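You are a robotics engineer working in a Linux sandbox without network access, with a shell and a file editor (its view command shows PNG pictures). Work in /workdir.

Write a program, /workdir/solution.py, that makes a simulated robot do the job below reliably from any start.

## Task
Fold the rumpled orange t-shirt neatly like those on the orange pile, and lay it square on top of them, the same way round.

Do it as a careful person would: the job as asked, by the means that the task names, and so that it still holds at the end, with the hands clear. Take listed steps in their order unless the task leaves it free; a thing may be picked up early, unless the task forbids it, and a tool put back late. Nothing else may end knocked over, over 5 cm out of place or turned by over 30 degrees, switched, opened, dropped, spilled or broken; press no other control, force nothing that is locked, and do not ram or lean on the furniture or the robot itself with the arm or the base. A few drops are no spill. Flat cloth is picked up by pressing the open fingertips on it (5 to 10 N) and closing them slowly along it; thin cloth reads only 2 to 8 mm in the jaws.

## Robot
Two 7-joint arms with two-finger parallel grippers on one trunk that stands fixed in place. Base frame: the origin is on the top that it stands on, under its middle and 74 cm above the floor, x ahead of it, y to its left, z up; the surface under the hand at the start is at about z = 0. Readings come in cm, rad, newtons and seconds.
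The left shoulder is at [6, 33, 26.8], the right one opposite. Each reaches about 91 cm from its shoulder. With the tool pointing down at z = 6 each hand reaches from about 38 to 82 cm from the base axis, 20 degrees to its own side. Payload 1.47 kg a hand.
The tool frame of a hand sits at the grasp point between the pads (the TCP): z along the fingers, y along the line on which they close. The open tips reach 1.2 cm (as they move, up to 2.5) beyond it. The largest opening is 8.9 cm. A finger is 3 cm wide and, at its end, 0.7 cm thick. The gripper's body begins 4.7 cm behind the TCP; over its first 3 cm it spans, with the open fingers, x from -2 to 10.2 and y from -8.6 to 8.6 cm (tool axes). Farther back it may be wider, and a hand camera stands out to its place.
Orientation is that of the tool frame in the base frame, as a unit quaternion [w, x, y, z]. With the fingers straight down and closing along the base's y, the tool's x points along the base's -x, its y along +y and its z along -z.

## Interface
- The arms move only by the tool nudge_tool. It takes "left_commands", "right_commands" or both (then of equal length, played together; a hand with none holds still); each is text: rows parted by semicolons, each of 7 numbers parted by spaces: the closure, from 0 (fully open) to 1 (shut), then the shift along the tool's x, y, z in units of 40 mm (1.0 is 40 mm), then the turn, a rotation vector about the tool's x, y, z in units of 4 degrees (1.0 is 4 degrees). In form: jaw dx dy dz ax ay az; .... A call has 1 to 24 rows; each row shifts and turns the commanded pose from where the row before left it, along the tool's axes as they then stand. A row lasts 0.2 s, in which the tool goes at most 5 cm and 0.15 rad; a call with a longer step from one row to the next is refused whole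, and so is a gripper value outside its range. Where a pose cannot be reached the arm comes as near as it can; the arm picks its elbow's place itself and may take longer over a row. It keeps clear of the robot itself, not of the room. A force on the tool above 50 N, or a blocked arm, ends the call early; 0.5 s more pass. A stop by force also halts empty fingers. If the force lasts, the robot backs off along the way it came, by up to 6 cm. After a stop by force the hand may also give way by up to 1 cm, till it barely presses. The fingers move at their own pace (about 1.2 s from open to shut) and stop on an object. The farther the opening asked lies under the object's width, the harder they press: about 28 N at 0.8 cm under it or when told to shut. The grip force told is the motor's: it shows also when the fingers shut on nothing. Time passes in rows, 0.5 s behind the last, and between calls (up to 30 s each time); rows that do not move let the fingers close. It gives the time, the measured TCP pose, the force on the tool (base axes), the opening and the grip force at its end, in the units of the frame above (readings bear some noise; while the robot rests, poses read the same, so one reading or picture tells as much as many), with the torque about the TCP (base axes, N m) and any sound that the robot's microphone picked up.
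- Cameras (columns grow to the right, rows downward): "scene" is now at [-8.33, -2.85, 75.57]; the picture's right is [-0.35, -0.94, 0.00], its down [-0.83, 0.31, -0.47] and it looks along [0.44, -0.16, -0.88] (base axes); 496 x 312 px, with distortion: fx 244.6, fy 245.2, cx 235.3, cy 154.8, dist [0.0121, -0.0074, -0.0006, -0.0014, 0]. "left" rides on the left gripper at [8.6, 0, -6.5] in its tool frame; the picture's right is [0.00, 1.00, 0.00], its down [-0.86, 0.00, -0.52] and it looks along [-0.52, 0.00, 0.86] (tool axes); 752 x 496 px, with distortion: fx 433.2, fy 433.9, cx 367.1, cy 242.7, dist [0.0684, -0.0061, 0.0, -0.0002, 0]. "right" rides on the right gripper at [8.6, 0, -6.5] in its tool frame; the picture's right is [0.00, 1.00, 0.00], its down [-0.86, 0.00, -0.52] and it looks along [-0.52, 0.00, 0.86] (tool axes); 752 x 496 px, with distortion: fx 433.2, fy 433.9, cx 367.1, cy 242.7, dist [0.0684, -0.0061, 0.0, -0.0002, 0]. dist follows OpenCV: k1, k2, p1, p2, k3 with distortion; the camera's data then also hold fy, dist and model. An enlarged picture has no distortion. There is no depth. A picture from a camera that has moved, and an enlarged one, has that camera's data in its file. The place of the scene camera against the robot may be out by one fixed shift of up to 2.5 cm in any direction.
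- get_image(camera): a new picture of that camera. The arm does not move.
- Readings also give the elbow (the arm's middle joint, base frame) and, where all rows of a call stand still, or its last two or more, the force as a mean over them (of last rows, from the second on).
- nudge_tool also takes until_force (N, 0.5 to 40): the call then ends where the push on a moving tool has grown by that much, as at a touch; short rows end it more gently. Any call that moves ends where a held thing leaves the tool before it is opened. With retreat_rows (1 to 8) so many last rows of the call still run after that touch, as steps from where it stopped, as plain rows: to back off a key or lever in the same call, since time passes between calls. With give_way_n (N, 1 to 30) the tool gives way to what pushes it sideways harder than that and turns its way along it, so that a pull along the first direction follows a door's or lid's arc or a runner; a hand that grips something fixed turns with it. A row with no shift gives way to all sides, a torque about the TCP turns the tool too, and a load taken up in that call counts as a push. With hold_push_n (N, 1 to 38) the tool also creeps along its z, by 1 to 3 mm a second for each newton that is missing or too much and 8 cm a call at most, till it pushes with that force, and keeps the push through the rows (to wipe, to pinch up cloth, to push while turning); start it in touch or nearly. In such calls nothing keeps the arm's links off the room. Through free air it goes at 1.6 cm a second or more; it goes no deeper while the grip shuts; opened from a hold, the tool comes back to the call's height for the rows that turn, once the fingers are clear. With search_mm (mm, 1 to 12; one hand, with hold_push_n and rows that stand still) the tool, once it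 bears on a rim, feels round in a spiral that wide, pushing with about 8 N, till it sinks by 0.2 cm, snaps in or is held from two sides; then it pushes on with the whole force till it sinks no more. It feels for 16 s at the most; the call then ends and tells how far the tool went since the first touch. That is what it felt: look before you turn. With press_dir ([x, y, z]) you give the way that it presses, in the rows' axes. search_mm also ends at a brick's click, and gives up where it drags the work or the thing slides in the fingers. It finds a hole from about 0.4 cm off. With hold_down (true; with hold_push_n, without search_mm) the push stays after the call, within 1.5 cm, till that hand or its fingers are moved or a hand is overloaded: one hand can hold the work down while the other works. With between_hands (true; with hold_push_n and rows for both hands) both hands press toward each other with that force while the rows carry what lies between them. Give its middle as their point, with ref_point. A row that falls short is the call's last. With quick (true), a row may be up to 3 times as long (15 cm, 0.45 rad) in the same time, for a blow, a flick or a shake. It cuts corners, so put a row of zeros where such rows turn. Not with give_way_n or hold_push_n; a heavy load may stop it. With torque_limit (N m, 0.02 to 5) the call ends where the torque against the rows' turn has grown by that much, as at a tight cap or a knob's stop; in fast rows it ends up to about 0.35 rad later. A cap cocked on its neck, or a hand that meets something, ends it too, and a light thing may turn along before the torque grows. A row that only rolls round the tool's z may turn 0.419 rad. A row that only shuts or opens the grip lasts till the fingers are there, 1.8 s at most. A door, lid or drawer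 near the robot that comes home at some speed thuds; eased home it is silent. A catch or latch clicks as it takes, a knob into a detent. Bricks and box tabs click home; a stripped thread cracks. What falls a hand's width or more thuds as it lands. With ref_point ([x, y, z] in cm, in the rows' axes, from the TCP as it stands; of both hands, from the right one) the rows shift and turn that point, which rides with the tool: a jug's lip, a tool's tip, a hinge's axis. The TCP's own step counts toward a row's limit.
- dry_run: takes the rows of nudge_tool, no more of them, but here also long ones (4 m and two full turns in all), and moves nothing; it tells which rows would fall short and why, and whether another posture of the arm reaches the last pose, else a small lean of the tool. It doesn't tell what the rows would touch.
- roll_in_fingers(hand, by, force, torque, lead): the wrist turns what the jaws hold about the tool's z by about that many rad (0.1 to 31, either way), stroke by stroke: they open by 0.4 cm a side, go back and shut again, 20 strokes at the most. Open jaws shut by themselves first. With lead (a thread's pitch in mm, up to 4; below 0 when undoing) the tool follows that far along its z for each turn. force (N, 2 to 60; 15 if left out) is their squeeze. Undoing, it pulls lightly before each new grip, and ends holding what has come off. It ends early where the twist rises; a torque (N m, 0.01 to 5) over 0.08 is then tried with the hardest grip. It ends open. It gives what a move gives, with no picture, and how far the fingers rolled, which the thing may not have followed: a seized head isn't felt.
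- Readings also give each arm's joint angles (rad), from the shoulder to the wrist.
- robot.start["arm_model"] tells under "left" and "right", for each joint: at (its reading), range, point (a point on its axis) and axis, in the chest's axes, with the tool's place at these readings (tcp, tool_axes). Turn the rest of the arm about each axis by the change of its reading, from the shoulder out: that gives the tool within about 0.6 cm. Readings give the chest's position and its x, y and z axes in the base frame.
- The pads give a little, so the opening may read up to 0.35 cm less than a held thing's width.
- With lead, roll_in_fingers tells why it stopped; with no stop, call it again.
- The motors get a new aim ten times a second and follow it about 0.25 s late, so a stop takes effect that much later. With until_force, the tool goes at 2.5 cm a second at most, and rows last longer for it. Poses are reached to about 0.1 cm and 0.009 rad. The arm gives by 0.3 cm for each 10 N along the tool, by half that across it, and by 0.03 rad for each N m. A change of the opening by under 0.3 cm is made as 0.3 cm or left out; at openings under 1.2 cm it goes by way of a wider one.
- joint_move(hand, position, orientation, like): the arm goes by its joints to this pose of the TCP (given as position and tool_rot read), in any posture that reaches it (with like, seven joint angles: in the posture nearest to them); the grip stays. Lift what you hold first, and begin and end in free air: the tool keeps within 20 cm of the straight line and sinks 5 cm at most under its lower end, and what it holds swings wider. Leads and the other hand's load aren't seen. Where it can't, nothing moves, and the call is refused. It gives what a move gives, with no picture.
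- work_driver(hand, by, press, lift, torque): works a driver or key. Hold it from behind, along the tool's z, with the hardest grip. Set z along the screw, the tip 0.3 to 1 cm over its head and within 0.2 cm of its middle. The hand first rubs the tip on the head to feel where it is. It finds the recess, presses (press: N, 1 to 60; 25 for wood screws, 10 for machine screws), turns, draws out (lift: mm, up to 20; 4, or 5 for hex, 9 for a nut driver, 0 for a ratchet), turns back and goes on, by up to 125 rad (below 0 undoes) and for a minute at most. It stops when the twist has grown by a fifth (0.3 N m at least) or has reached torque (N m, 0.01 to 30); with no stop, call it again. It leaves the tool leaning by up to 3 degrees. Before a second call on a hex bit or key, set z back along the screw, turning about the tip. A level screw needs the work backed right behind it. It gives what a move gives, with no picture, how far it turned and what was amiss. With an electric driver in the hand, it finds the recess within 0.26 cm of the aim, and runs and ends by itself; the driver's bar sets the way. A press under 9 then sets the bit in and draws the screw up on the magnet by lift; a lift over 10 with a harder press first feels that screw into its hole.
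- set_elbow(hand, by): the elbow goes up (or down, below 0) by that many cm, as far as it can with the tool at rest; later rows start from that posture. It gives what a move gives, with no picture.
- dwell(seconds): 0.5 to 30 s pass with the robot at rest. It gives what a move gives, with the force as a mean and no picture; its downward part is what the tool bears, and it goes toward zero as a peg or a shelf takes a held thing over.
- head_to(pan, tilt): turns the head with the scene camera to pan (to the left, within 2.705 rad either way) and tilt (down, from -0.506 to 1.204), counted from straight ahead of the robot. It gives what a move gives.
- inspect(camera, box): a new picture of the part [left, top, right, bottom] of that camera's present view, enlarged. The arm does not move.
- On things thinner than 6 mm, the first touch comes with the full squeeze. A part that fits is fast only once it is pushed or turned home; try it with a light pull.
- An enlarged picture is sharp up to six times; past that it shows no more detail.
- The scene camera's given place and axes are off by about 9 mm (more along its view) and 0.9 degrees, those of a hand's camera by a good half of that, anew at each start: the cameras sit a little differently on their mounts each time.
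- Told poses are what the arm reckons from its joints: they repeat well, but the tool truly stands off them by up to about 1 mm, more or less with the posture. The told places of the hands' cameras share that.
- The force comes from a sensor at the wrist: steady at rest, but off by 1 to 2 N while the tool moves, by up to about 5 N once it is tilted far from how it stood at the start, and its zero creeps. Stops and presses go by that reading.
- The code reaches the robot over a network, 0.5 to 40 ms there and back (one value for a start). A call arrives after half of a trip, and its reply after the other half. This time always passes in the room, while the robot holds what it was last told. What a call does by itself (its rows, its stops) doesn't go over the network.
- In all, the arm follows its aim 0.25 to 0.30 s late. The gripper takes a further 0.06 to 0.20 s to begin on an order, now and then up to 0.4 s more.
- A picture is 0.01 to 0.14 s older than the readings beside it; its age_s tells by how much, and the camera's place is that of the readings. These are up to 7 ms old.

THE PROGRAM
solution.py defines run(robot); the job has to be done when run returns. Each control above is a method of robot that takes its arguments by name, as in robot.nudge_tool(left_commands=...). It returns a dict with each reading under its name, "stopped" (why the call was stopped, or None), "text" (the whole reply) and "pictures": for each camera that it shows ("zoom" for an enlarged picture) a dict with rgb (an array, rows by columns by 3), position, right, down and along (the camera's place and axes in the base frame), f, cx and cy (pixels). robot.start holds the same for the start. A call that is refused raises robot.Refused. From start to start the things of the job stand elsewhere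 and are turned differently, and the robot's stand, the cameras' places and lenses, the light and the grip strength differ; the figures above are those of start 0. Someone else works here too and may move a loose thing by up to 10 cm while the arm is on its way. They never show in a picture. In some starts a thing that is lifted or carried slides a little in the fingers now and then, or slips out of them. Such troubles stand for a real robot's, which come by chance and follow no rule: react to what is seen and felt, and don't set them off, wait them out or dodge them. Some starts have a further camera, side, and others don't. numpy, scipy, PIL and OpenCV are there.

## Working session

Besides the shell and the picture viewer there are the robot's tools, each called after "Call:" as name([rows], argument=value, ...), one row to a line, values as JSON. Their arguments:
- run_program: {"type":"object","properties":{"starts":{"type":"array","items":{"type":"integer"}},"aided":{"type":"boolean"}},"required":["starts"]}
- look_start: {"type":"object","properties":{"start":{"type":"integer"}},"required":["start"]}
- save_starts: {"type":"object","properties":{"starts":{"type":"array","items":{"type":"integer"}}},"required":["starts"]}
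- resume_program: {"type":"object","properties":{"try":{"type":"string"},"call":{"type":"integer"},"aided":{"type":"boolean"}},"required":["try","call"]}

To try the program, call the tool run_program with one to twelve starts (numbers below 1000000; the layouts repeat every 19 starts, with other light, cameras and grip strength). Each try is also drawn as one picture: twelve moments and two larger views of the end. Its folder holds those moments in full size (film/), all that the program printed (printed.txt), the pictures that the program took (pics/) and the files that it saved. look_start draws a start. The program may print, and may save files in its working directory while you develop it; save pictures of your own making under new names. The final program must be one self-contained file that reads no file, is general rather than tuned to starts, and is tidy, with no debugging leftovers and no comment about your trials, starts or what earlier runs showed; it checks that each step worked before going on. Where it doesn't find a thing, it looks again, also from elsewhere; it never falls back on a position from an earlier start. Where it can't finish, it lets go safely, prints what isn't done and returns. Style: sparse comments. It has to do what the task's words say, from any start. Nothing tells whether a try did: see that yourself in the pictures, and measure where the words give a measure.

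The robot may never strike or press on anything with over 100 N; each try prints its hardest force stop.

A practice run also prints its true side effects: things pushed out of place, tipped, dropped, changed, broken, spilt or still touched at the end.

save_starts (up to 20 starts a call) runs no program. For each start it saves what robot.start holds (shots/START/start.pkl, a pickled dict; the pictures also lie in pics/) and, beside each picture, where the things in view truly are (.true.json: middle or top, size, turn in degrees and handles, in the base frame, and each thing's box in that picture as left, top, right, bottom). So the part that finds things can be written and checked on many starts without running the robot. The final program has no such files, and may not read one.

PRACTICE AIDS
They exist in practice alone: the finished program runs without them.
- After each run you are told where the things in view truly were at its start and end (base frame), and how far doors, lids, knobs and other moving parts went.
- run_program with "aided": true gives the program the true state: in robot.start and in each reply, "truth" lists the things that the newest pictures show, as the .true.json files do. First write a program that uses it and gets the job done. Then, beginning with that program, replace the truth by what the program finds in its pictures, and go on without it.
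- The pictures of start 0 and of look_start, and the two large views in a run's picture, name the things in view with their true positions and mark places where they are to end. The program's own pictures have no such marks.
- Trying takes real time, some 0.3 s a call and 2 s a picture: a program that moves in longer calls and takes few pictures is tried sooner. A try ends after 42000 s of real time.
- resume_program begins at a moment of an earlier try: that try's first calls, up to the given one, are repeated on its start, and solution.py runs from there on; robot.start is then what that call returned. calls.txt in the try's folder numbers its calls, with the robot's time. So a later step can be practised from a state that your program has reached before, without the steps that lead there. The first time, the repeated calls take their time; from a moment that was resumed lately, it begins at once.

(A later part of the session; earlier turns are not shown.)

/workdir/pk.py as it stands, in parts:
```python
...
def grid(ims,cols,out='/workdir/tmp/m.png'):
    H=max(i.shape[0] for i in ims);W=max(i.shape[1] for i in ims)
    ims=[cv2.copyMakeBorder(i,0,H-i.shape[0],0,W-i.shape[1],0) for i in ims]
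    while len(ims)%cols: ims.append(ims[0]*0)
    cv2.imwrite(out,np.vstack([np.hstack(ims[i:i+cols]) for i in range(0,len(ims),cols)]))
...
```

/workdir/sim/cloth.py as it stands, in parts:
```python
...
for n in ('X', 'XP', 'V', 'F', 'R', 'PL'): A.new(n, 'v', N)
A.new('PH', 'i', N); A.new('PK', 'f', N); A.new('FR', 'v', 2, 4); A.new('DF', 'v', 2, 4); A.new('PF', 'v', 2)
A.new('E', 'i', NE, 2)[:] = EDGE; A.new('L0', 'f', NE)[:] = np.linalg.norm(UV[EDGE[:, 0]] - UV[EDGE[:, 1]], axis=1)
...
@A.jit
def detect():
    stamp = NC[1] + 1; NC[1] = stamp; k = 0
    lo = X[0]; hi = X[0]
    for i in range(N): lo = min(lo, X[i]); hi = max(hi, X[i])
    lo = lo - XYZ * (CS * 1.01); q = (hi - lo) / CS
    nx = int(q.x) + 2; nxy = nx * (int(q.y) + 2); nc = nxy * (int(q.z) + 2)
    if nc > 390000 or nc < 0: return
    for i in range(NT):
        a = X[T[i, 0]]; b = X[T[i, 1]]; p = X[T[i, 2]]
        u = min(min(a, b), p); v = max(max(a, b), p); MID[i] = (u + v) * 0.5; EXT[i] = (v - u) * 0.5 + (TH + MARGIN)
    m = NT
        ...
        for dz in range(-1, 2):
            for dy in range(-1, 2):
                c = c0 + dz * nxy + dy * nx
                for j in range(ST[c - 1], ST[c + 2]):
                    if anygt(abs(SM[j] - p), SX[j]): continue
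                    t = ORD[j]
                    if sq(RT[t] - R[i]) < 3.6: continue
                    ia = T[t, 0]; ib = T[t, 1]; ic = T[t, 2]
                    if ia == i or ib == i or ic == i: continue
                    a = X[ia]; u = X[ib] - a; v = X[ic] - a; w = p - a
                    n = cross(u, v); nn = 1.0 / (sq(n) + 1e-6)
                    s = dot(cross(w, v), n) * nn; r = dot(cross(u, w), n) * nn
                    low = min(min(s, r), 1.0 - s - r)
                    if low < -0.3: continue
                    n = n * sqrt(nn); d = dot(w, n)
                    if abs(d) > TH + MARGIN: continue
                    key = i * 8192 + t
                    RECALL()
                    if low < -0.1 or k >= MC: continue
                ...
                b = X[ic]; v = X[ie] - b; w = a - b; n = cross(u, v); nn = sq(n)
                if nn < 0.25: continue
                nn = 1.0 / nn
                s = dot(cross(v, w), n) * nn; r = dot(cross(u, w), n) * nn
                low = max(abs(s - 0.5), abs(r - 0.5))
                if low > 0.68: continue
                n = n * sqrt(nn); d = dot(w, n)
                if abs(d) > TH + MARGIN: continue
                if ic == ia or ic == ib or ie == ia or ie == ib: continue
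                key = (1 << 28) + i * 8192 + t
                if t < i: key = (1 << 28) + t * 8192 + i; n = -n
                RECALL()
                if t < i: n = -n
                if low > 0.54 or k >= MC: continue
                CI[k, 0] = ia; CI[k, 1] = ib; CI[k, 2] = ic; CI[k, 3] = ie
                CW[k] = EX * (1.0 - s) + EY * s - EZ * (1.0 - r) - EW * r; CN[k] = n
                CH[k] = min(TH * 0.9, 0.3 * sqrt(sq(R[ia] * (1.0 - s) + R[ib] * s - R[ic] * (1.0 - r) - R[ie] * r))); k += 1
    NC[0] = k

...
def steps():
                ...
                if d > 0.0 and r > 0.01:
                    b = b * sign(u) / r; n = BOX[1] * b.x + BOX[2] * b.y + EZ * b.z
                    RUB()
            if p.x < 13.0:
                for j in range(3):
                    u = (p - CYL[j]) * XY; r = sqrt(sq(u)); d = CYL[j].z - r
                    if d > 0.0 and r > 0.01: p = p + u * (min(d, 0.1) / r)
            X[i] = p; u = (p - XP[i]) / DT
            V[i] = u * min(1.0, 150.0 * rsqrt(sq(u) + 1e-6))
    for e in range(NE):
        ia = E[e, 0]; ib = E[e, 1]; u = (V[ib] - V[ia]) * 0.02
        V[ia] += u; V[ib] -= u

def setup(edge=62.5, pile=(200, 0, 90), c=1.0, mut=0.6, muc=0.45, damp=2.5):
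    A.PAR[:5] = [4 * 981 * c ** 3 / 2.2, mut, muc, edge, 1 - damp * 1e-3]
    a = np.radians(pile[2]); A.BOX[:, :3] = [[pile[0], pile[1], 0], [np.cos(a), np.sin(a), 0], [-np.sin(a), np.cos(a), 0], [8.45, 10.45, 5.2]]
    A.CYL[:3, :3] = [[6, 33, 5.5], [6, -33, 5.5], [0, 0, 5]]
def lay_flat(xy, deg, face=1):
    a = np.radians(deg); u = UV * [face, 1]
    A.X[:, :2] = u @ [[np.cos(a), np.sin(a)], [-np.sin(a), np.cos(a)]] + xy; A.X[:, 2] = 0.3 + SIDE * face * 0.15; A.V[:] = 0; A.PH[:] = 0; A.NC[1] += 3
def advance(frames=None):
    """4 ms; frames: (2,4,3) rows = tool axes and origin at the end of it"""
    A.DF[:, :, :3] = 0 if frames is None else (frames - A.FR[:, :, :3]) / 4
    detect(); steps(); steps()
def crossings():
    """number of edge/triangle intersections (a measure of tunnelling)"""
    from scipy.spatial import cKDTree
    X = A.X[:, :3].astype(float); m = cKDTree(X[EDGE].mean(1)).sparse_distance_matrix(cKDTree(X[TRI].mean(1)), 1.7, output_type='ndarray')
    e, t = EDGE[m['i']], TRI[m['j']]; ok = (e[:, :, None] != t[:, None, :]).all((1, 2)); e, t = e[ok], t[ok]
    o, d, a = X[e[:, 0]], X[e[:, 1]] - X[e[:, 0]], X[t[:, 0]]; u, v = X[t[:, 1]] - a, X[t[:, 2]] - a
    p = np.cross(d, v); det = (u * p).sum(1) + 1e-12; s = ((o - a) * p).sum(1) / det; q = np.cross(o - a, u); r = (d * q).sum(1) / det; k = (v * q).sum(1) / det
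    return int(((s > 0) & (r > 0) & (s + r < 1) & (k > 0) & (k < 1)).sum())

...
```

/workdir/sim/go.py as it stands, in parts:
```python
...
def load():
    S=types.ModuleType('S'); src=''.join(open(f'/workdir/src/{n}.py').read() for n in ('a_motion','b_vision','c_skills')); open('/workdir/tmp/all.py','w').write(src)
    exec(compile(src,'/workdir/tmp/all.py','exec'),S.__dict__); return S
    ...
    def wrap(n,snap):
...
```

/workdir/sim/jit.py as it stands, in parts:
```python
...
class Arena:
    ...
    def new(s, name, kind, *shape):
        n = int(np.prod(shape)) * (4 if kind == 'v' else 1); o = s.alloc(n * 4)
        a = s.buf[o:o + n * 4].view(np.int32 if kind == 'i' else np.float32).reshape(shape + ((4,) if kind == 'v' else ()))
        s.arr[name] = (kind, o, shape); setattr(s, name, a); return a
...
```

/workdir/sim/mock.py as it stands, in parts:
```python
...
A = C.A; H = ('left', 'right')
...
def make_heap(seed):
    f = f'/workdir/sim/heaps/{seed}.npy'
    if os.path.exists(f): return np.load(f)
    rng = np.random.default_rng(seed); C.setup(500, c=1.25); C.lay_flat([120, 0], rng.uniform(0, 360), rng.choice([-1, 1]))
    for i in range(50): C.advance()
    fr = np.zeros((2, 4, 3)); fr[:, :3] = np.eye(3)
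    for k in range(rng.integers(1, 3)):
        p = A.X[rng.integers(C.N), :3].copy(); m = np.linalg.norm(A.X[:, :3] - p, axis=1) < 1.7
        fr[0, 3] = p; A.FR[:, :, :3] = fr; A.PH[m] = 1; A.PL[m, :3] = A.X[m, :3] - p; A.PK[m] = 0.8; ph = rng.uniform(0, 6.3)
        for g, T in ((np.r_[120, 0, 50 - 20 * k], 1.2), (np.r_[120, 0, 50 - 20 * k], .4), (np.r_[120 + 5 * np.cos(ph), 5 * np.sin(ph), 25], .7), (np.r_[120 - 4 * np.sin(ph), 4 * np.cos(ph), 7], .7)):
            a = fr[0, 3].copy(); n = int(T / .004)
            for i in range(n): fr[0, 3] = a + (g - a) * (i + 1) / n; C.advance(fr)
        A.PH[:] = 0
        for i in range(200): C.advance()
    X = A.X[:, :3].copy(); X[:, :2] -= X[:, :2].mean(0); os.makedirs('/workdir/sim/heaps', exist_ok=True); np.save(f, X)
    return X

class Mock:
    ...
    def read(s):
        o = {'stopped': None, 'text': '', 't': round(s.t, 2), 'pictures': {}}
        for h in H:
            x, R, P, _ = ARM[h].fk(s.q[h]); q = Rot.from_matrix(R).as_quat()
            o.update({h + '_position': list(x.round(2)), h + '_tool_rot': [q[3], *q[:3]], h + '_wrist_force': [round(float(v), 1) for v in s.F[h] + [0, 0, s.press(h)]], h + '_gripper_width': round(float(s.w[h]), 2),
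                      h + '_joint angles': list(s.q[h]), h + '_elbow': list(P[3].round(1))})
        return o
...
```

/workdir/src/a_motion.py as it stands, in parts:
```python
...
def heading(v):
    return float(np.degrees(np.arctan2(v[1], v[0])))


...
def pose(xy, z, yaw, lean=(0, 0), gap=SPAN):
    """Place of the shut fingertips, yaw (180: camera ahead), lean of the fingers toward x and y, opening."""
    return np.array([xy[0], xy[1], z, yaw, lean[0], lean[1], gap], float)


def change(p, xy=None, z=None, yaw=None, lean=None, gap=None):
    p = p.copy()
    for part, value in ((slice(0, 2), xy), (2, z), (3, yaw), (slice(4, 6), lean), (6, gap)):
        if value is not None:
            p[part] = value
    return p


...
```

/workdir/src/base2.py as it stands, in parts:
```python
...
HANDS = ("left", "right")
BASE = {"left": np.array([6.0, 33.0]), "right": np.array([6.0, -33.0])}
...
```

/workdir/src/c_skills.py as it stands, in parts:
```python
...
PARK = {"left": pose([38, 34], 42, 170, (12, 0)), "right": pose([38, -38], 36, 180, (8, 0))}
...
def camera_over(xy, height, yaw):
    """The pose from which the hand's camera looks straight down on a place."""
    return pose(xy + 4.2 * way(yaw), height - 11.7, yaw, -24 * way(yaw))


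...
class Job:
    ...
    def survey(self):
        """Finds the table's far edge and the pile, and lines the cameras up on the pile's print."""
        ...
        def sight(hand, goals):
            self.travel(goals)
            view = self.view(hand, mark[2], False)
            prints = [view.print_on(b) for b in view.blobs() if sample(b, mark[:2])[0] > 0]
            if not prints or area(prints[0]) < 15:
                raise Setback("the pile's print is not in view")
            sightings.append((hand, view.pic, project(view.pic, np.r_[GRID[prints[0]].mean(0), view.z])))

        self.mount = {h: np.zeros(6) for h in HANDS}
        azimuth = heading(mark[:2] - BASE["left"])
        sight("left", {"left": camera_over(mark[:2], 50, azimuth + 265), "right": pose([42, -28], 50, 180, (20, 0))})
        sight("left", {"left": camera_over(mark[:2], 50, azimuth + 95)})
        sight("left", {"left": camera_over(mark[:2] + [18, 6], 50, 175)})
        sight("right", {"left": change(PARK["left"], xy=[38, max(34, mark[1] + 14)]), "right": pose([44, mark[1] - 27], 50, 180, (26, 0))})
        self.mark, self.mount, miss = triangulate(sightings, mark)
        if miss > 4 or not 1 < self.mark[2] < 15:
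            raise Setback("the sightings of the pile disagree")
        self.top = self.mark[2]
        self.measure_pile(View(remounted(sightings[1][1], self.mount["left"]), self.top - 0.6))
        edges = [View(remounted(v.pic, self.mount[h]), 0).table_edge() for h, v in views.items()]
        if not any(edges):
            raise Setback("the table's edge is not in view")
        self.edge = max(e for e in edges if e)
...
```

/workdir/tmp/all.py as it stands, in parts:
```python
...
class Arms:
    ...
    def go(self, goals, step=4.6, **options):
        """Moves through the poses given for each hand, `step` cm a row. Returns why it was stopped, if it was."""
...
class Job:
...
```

View /workdir/tmp/m.png

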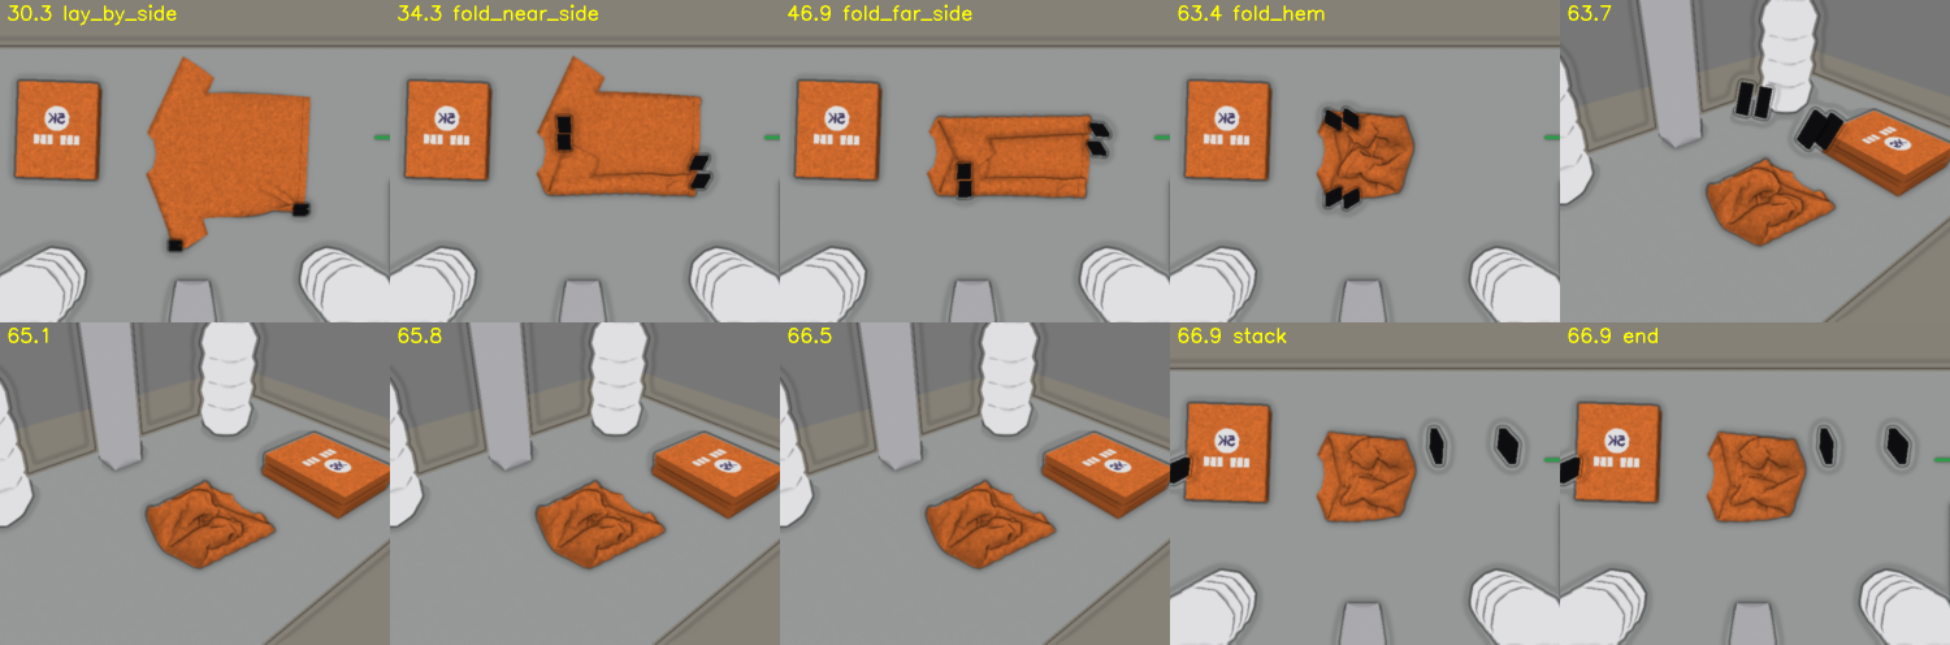

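```bash
cd /workdir/sim; (timeout 400 python3 -u go.py 6 > ../tmp/o6.txt 2>&1 &) ; timeout 400 python3 -u go.py 0 > ../tmp/o0.txt 2>&1; sleep 5; cut -c1-170 ../tmp/o6.txt | head -60; echo; cut -c1-170 ../tmp/o0.txt | head -60
```

```text
  t=13 survey 62.5 [41.6 32.8] 178.18 [19.4 23.3] 5.72 {'left': array([ 0.2, -0.1, -0.1, -0.1, -0.2, -0.2]), 'right': array([ 0.2, -0.1,  0.1, -0.1, -0.3, -0. ])}
t=21 take_heap right - (14,35 w0.49) x39

   ! t=3.9 POST       left -1.1 [ 0.1 -0.9  0.6  2.1  0.1  1.7  1.3] [24. 15. 42.] [-15.  32.  48.]
RESULT 0 {'ok': False, 'edges': [13.7, -26.3, 5.6, -24.5], 'size': [14.8, 20.8], 'neck': [10.6, -33.6], 'over': 15, 'fill': 0.73, 'top': 6.0} t=11 awake=2 real=3
Traceback (most recent call last):
  File "/workdir/sim/go.py", line 32, in <module>
    try: S.run(m)
         ~~~~~^^^
  File "/workdir/tmp/all.py", line 806, in run
    job.survey()
    ~~~~~~~~~~^^
  File "/workdir/tmp/all.py", line 472, in survey
    sight("right", {"left": change(PARK["left"], xy=[38, max(34, mark[1] + 14)]), "right": pose([44, mark[1] - 27], 50, 180, (26, 0))})
    ~~~~~^^^^^^^^^^^^^^^^^^^^^^^^^^^^^^^^^^^^^^^^^^^^^^^^^^^^^^^^^^^^^^^^^^^^^^^^^^^^^^^^^^^^^^^^^^^^^^^^^^^^^^^^^^^^^^^^^^^^^^^^^^^^^^
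  File "/workdir/tmp/all.py", line 464, in sight
    raise Setback("the pile's print is not in view")
S.Setback: the pile's print is not in view
```

```bash
cd /workdir/sim; pkill -9 -f go.py; cat > x3.py <<'E'
"""survey only"""
import sys,go,mock,numpy as np,cv2,pk,json,glob
S=go.load()
for s in map(int,sys.argv[1:]):
    m=mock.Mock(s,heap=0); ims=[]
    gi=m.get_image
    def get_image(camera):
        r=gi(camera); ims.append(cv2.resize(r['pictures'][camera]['rgb'][:,:,::-1],None,fx=.5,fy=.5)); return r
    m.get_image=get_image
    j=S.Job(m)
    try:
        j.survey(); print(s,'survey',round(j.edge-m.E,1),m.pile['centre'][:2],m.pile['yaw'],j.pile.origin-m.pile['centre'][:2],round(S.wrap(j.pile.angle-90-m.pile['yaw']),1),j.size,round(j.top,2),round(m.t))
    except S.Setback as e: print(s,'FAIL',e,m.pile['centre'][:2],m.pile['yaw']); pk.grid(ims,3)
E
timeout 500 python3 -u x3.py $(seq 1 18) 0 2>&1 | cut -c1-200
```

```text
1 FAIL the pile's print is not in view [29.9, 30.6] 118.0
2 FAIL the pile's print is not in view [35.3, 20.6] 107.0
   ! t=3.9 POST       left -0.6 [ 0.  -0.9  0.7  2.1  0.1  1.7  1.3] [26. 14. 42.] [-15.  30.  48.]
3 FAIL the pile's print is not in view [26.8, 16.4] 92.0
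4 FAIL the pile's print is not in view [33.6, 31.8] 103.0
5 FAIL the pile's print is not in view [29.8, 32.1] 87.0
6 survey 0.0 [41.6, 32.7] 88.0 [0.  0.1] 0.2 [19.4 23.3] 5.71 13
7 FAIL the pile's print is not in view [35.1, 19.3] 77.0
8 FAIL the pile's print is not in view [37.0, 38.8] 106.0
9 FAIL the pile's print is not in view [32.5, 28.2] 105.0
10 FAIL the pile's print is not in view [29.3, 31.0] 111.0
11 survey 0.0 [47.4, 26.6] 89.0 [-0.  0.] -0.2 [19.3 23.4] 6.59 12
12 FAIL the pile's print is not in view [31.1, 19.7] 90.0
13 FAIL the pile's print is not in view [32.1, 26.1] 74.0
14 FAIL the pile's print is not in view [28.4, 18.4] 89.0
15 survey 0.0 [35.8, 34.4] 94.0 [-0.   0.1] 0.2 [19.5 23.4] 6.27 13
16 FAIL the pile's print is not in view [27.5, 22.0] 69.0
17 survey 0.0 [35.1, 16.9] 109.0 [-0.   0.1] 0.1 [19.6 23.5] 5.71 11
18 FAIL the pile's print is not in view [31.3, 24.2] 122.0
   ! t=3.9 POST       left -1.1 [ 0.1 -0.9  0.6  2.1  0.1  1.7  1.3] [24. 15. 42.] [-15.  32.  48.]
0 FAIL the pile's print is not in view [24.9, 16.7] 84.0
```

View /workdir/tmp/m.png

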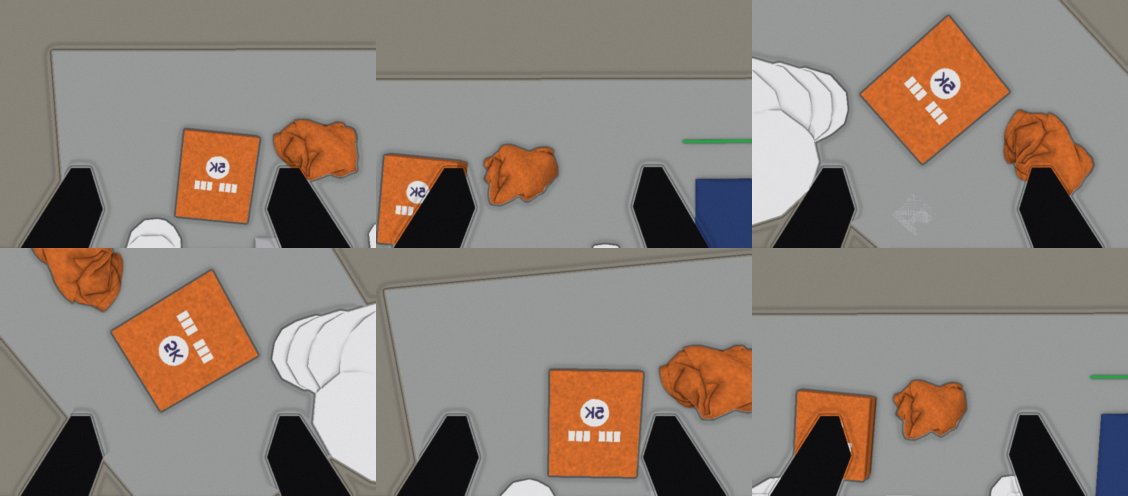

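```bash
cd /workdir; python3 - <<'E'
p='src/c_skills.py'; s=open(p).read()
a=s.index("        azimuth = heading(mark[:2] - BASE[\"left\"])"); b=s.index("        self.mark, self.mount, miss")
s=s[:a]+'''        above = np.maximum(mark[:2], [32, 22])
        bearing = {h: heading(above - BASE[h]) for h in HANDS}
        sight("left", {"left": camera_over(above, 50, bearing["left"] + 255), "right": pose([42, -28], 50, 180, (20, 0))})
        sight("left", {"left": camera_over(above, 50, bearing["left"] + 95)})
        sight("left", {"left": camera_over(mark[:2] + [18, 3], 50, 175)})
        sight("right", {"left": change(PARK["left"], xy=[36, 56]), "right": camera_over(above - [-6, 14], 55, bearing["right"] + 200)})
'''+s[b:]
open(p,'w').write(s)
E
cd sim; timeout 500 python3 -u x3.py $(seq 1 18) 0 2>&1 | cut -c1-200
```

```text
1 survey 0.0 [29.9, 30.6] 118.0 [0. 0.] 0.1 [19.3 23.3] 6.33 13
2 survey 0.0 [35.3, 20.6] 107.0 [0.1 0. ] 0.4 [19.3 23.3] 6.19 12
3 survey 0.0 [26.8, 16.4] 92.0 [-0.1 -0.1] 0.0 [19.3 23.3] 6.03 12
4 survey 0.2 [33.6, 31.8] 103.0 [-0.1  0.3] -0.1 [20.1 23.4] 6.59 12
5 survey 0.8 [29.8, 32.1] 87.0 [-0.  -0.1] -0.0 [19.7 23.4] 5.97 12
6 survey -0.2 [41.6, 32.7] 88.0 [0.  0.1] 0.3 [19.4 23.3] 5.54 13
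7 survey 0.0 [35.1, 19.3] 77.0 [-0. -0.] -0.1 [19.4 23.5] 6.08 12
8 survey 0.0 [37.0, 38.8] 106.0 [-0. -0.] -0.1 [19.4 23.5] 5.96 12
9 survey 0.0 [32.5, 28.2] 105.0 [-0.   0.2] -0.1 [19.5 23.3] 6.18 12
10 survey 0.0 [29.3, 31.0] 111.0 [-0. -0.] -0.1 [19.3 23.4] 6.2 12
11 survey 0.2 [47.4, 26.6] 89.0 [-0. -0.] 0.0 [19.4 23.5] 6.35 12
12 survey 0.0 [31.1, 19.7] 90.0 [-0.1  0.2] 0.0 [19.4 23.2] 6.55 12
13 survey 1.0 [32.1, 26.1] 74.0 [-0.  0.] 0.1 [19.4 23.5] 5.74 13
14 survey 0.2 [28.4, 18.4] 89.0 [-0.1  0.2] 1.0 [20.  23.4] 5.54 12
15 survey 0.8 [35.8, 34.4] 94.0 [0.  0.1] 0.2 [19.5 23.5] 6.27 13
16 survey 1.2 [27.5, 22.0] 69.0 [-0.1  0. ] -0.0 [19.5 23.5] 6.11 12
17 survey 0.0 [35.1, 16.9] 109.0 [-0.1  0.2] 0.1 [20.  23.4] 5.97 12
18 survey 0.0 [31.3, 24.2] 122.0 [0. 0.] 0.3 [19.3 23.4] 6.5 12
0 survey 0.2 [24.9, 16.7] 84.0 [-0.1 -0.1] 0.1 [19.5 23.6] 6.07 12
```

```bash
cd /workdir/sim; python3 - <<'E'
s=open('cloth.py').read()
s=s.replace("min(1.0, 150.0 * rsqrt","min(1.0, PAR[5] * rsqrt").replace("    A.PAR[:5] = [","    A.PAR[5] = 110\n    A.PAR[:5] = [")
s=s.replace("    detect(); steps(); steps()","    detect()\n    if A.NC[0] > 30000: raise RuntimeError('mock cloth tangled')\n    steps(); steps()")
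open('cloth.py','w').write(s)
s=open('mock.py').read()
s=s.replace("C.lay_flat([120, 0], rng.uniform(0, 360), rng.choice([-1, 1]))","C.lay_flat([120, 0], rng.uniform(0, 360), rng.choice([-1, 1])); A.PAR[5] = 45")
s=s.replace("50 - 20 * k], 1.2)","50 - 20 * k], 1.8)").replace("for k in range(rng.integers(1, 3)):","for k in range(1):")
s=s.replace("m = np.linalg.norm(A.X[:, :3] - p, axis=1) < 1.7","m = np.linalg.norm(A.X[:, :3] - p, axis=1) < 1.2")
open('mock.py','w').write(s)
E
rm heaps/*; timeout 300 python3 -u -c "
import mock,time
for s in range(8): t=time.time(); mock.make_heap(s); print(s,mock.C.crossings(),mock.A.NC[0],round(time.time()-t))"
```

```text
0 25 4535 4
1 111 4382 4
2 29 3904 4
3 26 4998 4
4 28 5921 4
5 55 4612 4
6 62 4811 4
7 73 5968 4
```

```bash
cd /workdir/sim; (timeout 500 python3 -u go.py 6 heap=0 > ../tmp/o6.txt 2>&1 &) ; timeout 500 python3 -u go.py 0 heap=2 > ../tmp/o0.txt 2>&1; sleep 5; cut -c1-170 ../tmp/o6.txt | head -60; echo; cut -c1-170 ../tmp/o0.txt | head -60
```

```text
  t=13 survey 62.3 [41.6 32.8] 178.26 [19.4 23.3] 5.53 {'left': array([ 0.2, -0.1, -0. , -0.1, -0.2, -0.2]), 'right': array([ 0.2, -0. ,  0. , -0. , -0.2, -0.1])}
t=22 take_heap left (1,14 w0.22) - x27
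t=37 take_lowest - (3,38 spread w1.01) x150
t=42 take_lowest FAIL - (3,38 spread w1.01) x7534
RESULT 6 {'ok': False, 'edges': [0.8, -70.9, -9.6, -69.9], 'size': [12.4, 19.9], 'neck': [-6.1, -72.2], 'over': 2, 'fill': 0.0, 'top': 10.9} t=42 awake=24 real=24
Traceback (most recent call last):
  File "/workdir/sim/go.py", line 32, in <module>
    try: S.run(m)
         ~~~~~^^^
  File "/workdir/tmp/all.py", line 811, in run
    job.spread(attempt)
    ~~~~~~~~~~^^^^^^^^^
  File "/workdir/tmp/all.py", line 665, in spread
    self.take_lowest(holder)
    ~~~~~~~~~~~~~~~~^^^^^^^^
  File "/workdir/sim/go.py", line 20, in g
    try: r=f(self,*a,**k); return r
           ~^^^^^^^^^^^^^
  File "/workdir/tmp/all.py", line 574, in take_lowest
    self.carry({holder: [(high + low) / 2, low, low], free: [aside, (aside + watch) / 2, watch]}, 6)
    ~~~~~~~~~~^^^^^^^^^^^^^^^^^^^^^^^^^^^^^^^^^^^^^^^^^^^^^^^^^^^^^^^^^^^^^^^^^^^^^^^^^^^^^^^^^^^^^^
  File "/workdir/tmp/all.py", line 527, in carry
    stopped = self.arms.go(goals, step)
  File "/workdir/tmp/all.py", line 164, in go
    self.state.update(self.robot.nudge_tool(**commands, **options))
                      ~~~~~~~~~~~~~~~~~~~~~^^^^^^^^^^^^^^^^^^^^^^^
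  File "/workdir/sim/mock.py", line 177, in nudge_tool
    s.run(tgt, T / m); s.check()
    ~~~~~^^^^^^^^^^^^
  File "/workdir/sim/mock.py", line 123, in run
    for k in range(5): C.advance(fr0 + (fr1 - fr0) * (k + 1) / 5)
                       ~~~~~~~~~^^^^^^^^^^^^^^^^^^^^^^^^^^^^^^^^^
  File "/workdir/sim/cloth.py", line 227, in advance
    if A.NC[0] > 30000: raise RuntimeError('mock cloth tangled')
                        ^^^^^^^^^^^^^^^^^^^^^^^^^^^^^^^^^^^^^^^^
RuntimeError: mock cloth tangled

  t=12 survey 57.7 [24.8 16.6] 174.05 [19.5 23.6] 6.07 {'left': array([-0.1,  0. , -0.1,  0. ,  0.1, -0. ]), 'right': array([ 0.2, -0.1,  0. , -0.1, -0.2, -0.1])}
t=21 take_heap right - (20,28 spread w0.58) x31
t=35 take_lowest (-13,22 spread w0.72) - x95
t=41 take_lowest FAIL (-13,22 spread w0.72) - x340
  t=41 SETBACK the shirt is not in view
t=44 take_heap FAIL - - x6555
RESULT 0 {'ok': False, 'edges': [18.0, -11.6, 10.0, -13.5], 'size': [14.9, 17.0], 'neck': [14.8, -12.3], 'over': 33, 'fill': 0.74, 'top': 4.3} t=44 awake=25 real=26
Traceback (most recent call last):
  File "/workdir/sim/go.py", line 32, in <module>
    try: S.run(m)
         ~~~~~^^^
  File "/workdir/tmp/all.py", line 811, in run
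    job.spread(attempt)
    ~~~~~~~~~~^^^^^^^^^
  File "/workdir/tmp/all.py", line 663, in spread
    holder = self.take_heap(attempt)
  File "/workdir/sim/go.py", line 20, in g
    try: r=f(self,*a,**k); return r
           ~^^^^^^^^^^^^^
  File "/workdir/tmp/all.py", line 544, in take_heap
    view, blob = self.overview()
                 ~~~~~~~~~~~~~^^
  File "/workdir/tmp/all.py", line 435, in overview
    self.park(left=PARK["left"], right=OVERHEAD)
    ~~~~~~~~~^^^^^^^^^^^^^^^^^^^^^^^^^^^^^^^^^^^
  File "/workdir/tmp/all.py", line 421, in park
    self.travel(goals)
    ~~~~~~~~~~~^^^^^^^
  File "/workdir/tmp/all.py", line 418, in travel
    arms.go({h: [change(arms[h], z=max(arms[h][2], 16)), g, g] for h, g in goals.items()}, 11)
    ~~~~~~~^^^^^^^^^^^^^^^^^^^^^^^^^^^^^^^^^^^^^^^^^^^^^^^^^^^^^^^^^^^^^^^^^^^^^^^^^^^^^^^^^^^
  File "/workdir/tmp/all.py", line 164, in go
    self.state.update(self.robot.nudge_tool(**commands, **options))
                      ~~~~~~~~~~~~~~~~~~~~~^^^^^^^^^^^^^^^^^^^^^^^
  File "/workdir/sim/mock.py", line 183, in nudge_tool
    s.run({}, 0.5)
    ~~~~~^^^^^^^^^
  File "/workdir/sim/mock.py", line 123, in run
    for k in range(5): C.advance(fr0 + (fr1 - fr0) * (k + 1) / 5)
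                       ~~~~~~~~~^^^^^^^^^^^^^^^^^^^^^^^^^^^^^^^^^
  File "/workdir/sim/cloth.py", line 227, in advance
    if A.NC[0] > 30000: raise RuntimeError('mock cloth tangled')
                        ^^^^^^^^^^^^^^^^^^^^^^^^^^^^^^^^^^^^^^^^
RuntimeError: mock cloth tangled
```

```bash
cd /workdir/sim; python3 - <<'E'
s=open('cloth.py').read()
s=s.replace("A.new('PH', 'i', N);","A.new('GH', 'i', N); A.new('PH', 'i', N);")
s=s.replace("                    if ia == i or ib == i or ic == i: continue\n","                    if ia == i or ib == i or ic == i: continue\n                    if GH[i] * (GH[ia] + GH[ib] + GH[ic]) > 0: continue\n")
s=s.replace("                if ic == ia or ic == ib or ie == ia or ie == ib: continue\n","                if ic == ia or ic == ib or ie == ia or ie == ib: continue\n                if (GH[ia] + GH[ib]) * (GH[ic] + GH[ie]) > 0: continue\n")
s=s.replace("    return int(((s > 0) & (r > 0) & (s + r < 1) & (k > 0) & (k < 1)).sum())","""    hit = (s > 0) & (r > 0) & (s + r < 1) & (k > 0) & (k < 1)
    if ghost: A.GH[:] = 0; A.GH[e[hit]] = 1; A.GH[t[hit]] = 1
    return int(hit.sum())""").replace("def crossings():","def crossings(ghost=False):")
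s=s.replace("    detect()\n    if A.NC[0] > 30000","    if A.NC[1] % 25 == 0 and GHOST: crossings(True)\n    detect()\n    if A.NC[0] > 30000").replace("def advance(","GHOST = True\ndef advance(")
open('cloth.py','w').write(s)
E
(timeout 500 python3 -u go.py 6 heap=0 > ../tmp/o6.txt 2>&1 &) ; timeout 500 python3 -u go.py 0 heap=2 > ../tmp/o0.txt 2>&1; sleep 5; cut -c1-170 ../tmp/o6.txt | head -50; echo; cut -c1-170 ../tmp/o0.txt | head -50
```

```text
  t=13 survey 62.3 [41.6 32.8] 178.26 [19.4 23.3] 5.53 {'left': array([ 0.2, -0.1, -0. , -0.1, -0.2, -0.2]), 'right': array([ 0.2, -0. ,  0. , -0. , -0.2, -0.1])}
t=24 take_heap left (13,18 w0.52) - x6937
t=35 take_lowest (13,18 w0.52) (-23,32 w0.34) x6228
t=41 stretch 37.69 (13,18 w0.52) (-23,32 w0.34) x1221
t=55 take_lowest (15,1 w0.34) (-23,32 w0.34) x3918
t=60 stretch 51.7 (15,1 w0.34) (-23,32 w0.34) x1193
t=64 lay_out (15,1 w0.34) (-23,32 w0.34) x2017
t=74 take_apex False (13,36 w0.34) (-23,32 w0.34) x4246
   ! t=75.5 SIGN             [ -3. -46.  52.] [ 32. -29.  29.] [ 0.8 -0.7 -0.5  2.3 -0.3  1.5  0.6]
t=79 stretch 36.13 (13,36 w0.34) (-23,32 w0.34) x664
  t=79 SETBACK the hands do not hold the two sleeves
   ! t=80.0 SIGN             [  2. -52.  49.] [ 36. -32.  41.] [ 1.2 -0.8 -0.6  2.1 -0.5  1.8 -0.8]
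   ! t=83.2 SIGN             [ -6. -47.  50.] [ 37. -37.  36.] [ 0.7 -0.8 -0.5  2.2 -0.4  1.6  0.3]
t=95 take_heap left (22,30 w0.49) - x9789
t=106 take_lowest (22,30 w0.49) (-14,1 w0.34) x5577
t=111 stretch 45.62 (22,30 w0.49) (-14,1 w0.34) x1622
t=125 take_lowest (23,32 w0.34) (-14,1 w0.34) x5857
t=130 stretch 50.67 (23,32 w0.34) (-14,1 w0.34) x1437
t=134 lay_out (23,32 w0.34) (-14,1 w0.34) x1972
t=143 take_apex True (-23,31 w0.34) (-14,1 w0.34) x3298
t=149 stretch 34.99 (-23,31 w0.34) (-14,1 w0.34) x399
t=154 lay_by_side True (-23,31 w0.34) (-14,1 w0.34) x537
t=158 fold_near_side - - x2272
  t=160 near fold [ 27.7 -29.6] 83.52 0.9 [-3.8 -7.3] [0.  1.8 4.1] 0.48
t=160 fold_far_side FAIL - - x2810
  t=160 SETBACK the shirt does not lie flat
t=171 take_heap right - (-9,38 w0.46) x2896
t=183 take_lowest (11,1 w0.34) (-9,38 w0.46) x2952
t=188 stretch 42.36 (11,1 w0.34) (-9,38 w0.46) x1432
t=202 take_lowest (11,1 w0.34) (-23,32 w0.34) x6321
t=208 stretch 48.34 (11,1 w0.34) (-23,32 w0.34) x1037
t=221 take_lowest (13,1 w0.34) (-23,32 w0.34) x4189
t=226 stretch 50.06 (13,1 w0.34) (-23,32 w0.34) x1434
t=230 lay_out (13,1 w0.34) (-23,32 w0.34) x1173
t=241 take_apex False (24,32 w0.34) (-23,32 w0.34) x2848
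t=246 stretch 48.24 (24,32 w0.34) (-23,32 w0.34) x586
t=250 lay_out (24,32 w0.34) (-23,32 w0.34) x689
t=259 take_hem (24,32 w0.34) (14,1 w0.34) x812
t=265 stretch 39.0 (24,32 w0.34) (14,1 w0.34) x213
   ! t=268.7 POST       left -0.5 [ 3.   1.2 -1.7  2.7  1.2  1.  -1.2] [26.  4. 10.] [-20.  23.  38.]
   ! t=271.9 POST       left -1.0 [ 2.3  1.3 -2.5  2.4  0.6  1.9 -1.2] [24. 18. 31.] [-11.  11.  38.]
t=280 lay_by_side False (-24,32 w0.34) (-14,1 w0.35) x381
t=285 stretch 38.4 (-24,32 w0.34) (-14,1 w0.35) x201
t=290 lay_by_side True (-24,32 w0.34) (-14,1 w0.35) x362
t=294 fold_near_side - - x991
  t=296 near fold [ 33.2 -29.4] 87.56 0.96 [-8.8 -9.6] [0.  0.5 0.8] 0.78
t=307 fold_far_side - - x3595
  t=312 folded [34.5 -9.3] 90.0 [19.8 41. ] 0.89
   ! t=317.0 ARMS near         0.9 25 26 [ 43. -26.  12.   5.] [ 34. -25.  10.   3.]
t=322 fold_hem - - x8345

  t=12 survey 57.7 [24.8 16.6] 174.05 [19.5 23.6] 6.07 {'left': array([-0.1,  0. , -0.1,  0. ,  0.1, -0. ]), 'right': array([ 0.2, -0.1,  0. , -0.1, -0.2, -0.1])}
t=21 take_heap right - (13,1 w0.36) x5787
t=33 take_lowest (-23,31 w0.34) (13,1 w0.36) x5301
t=38 stretch 46.88 (-23,31 w0.34) (13,1 w0.36) x1169
t=51 take_lowest (-23,31 w0.34) (14,1 w0.34) x2674
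t=56 stretch 50.42 (-23,31 w0.34) (14,1 w0.34) x712
t=59 lay_out (-23,31 w0.34) (14,1 w0.34) x1243
t=69 take_apex True (24,32 w0.34) (14,1 w0.34) x3013
t=75 stretch 38.18 (24,32 w0.34) (14,1 w0.34) x406
   ! t=79.1 POST       left -0.7 [ 0.7 -0.2  0.6  2.4 -0.1  0.8 -0.2] [21. -6. 14.] [ 4. 31. 56.]
t=91 lay_by_side False (-24,31 w0.34) (-11,2 w0.34) x1346
t=96 stretch 37.68 (-24,31 w0.34) (-11,2 w0.34) x324
   ! t=100.6 POST       left -0.4 [ 1.   0.2  0.4  2.5  0.3  0.5 -0.5] [14. -6.  4.] [10. 24. 55.]
t=101 lay_by_side True (-24,31 w0.34) (-11,2 w0.34) x512
t=105 fold_near_side - - x1151
  t=107 near fold [ 27.7 -41.1] 80.1 0.96 [-5.9 -9.5] [0.  0.8 1. ] 0.42
t=107 fold_far_side FAIL - - x1641
  t=107 SETBACK the shirt does not lie flat
t=120 take_heap left (-11,37 w0.37) - x2682
t=132 take_lowest (-11,37 w0.37) (15,1 w0.34) x5177
t=137 stretch 46.56 (-11,37 w0.37) (15,1 w0.34) x1556
t=151 take_lowest (-23,32 w0.34) (15,1 w0.34) x5343
t=157 stretch 51.68 (-23,32 w0.34) (15,1 w0.34) x789
t=160 lay_out (-23,32 w0.34) (15,1 w0.34) x1107
t=171 take_apex True (24,32 w0.34) (15,1 w0.34) x2995
t=177 stretch 38.96 (24,32 w0.34) (15,1 w0.34) x245
   ! t=180.9 POST       left -0.6 [ 0.7 -0.2  0.6  2.4 -0.1  0.8 -0.2] [21. -6. 14.] [ 4. 31. 56.]
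t=191 lay_by_side False (-24,32 w0.34) (-14,2 w0.34) x1640
t=196 stretch 38.76 (-24,32 w0.34) (-14,2 w0.34) x315
   ! t=199.9 POST       left -0.4 [ 1.   0.2  0.4  2.5  0.3  0.5 -0.5] [14. -6.  4.] [10. 24. 55.]
t=200 lay_by_side True (-24,32 w0.34) (-14,2 w0.34) x343
t=204 fold_near_side - - x1594
  t=208 near fold [ 30.8 -38.6] 84.66 0.93 [ -8.1 -10.2] [0.1 1.2 3.3] 0.78
t=218 fold_far_side - - x3252
  t=220 folded [ 34.9 -19.1] 91.79 [21.8 40.5] 0.86
t=232 fold_hem - - x7532
  t=234 folded [ 35. -10.] 90.0 [23.2 22. ] 0.8
t=234 stack FAIL - - x7832
  t=234 SETBACK the shirt is not folded square
t=247 take_heap left (-12,37 w0.37) - x7909
t=259 take_lowest (-12,37 w0.37) (14,1 w0.34) x6334
t=264 stretch 45.06 (-12,37 w0.37) (14,1 w0.34) x1967
t=279 take_lowest (-23,32 w0.34) (14,1 w0.34) x6466
t=284 stretch 51.06 (-23,32 w0.34) (14,1 w0.34) x1218
t=287 lay_out (-23,32 w0.34) (14,1 w0.34) x1892
t=298 take_apex True (24,31 w0.34) (14,1 w0.34) x3305
t=304 stretch 38.14 (24,31 w0.34) (14,1 w0.34) x537
   ! t=307.7 POST       left -0.7 [ 0.7 -0.2  0.6  2.4 -0.1  0.8 -0.2] [21. -6. 14.] [ 4. 31. 56.]
t=319 lay_by_side False (-23,31 w0.34) (-14,2 w0.43) x1197
t=325 stretch 35.95 (-23,31 w0.34) (-14,2 w0.43) x329
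```

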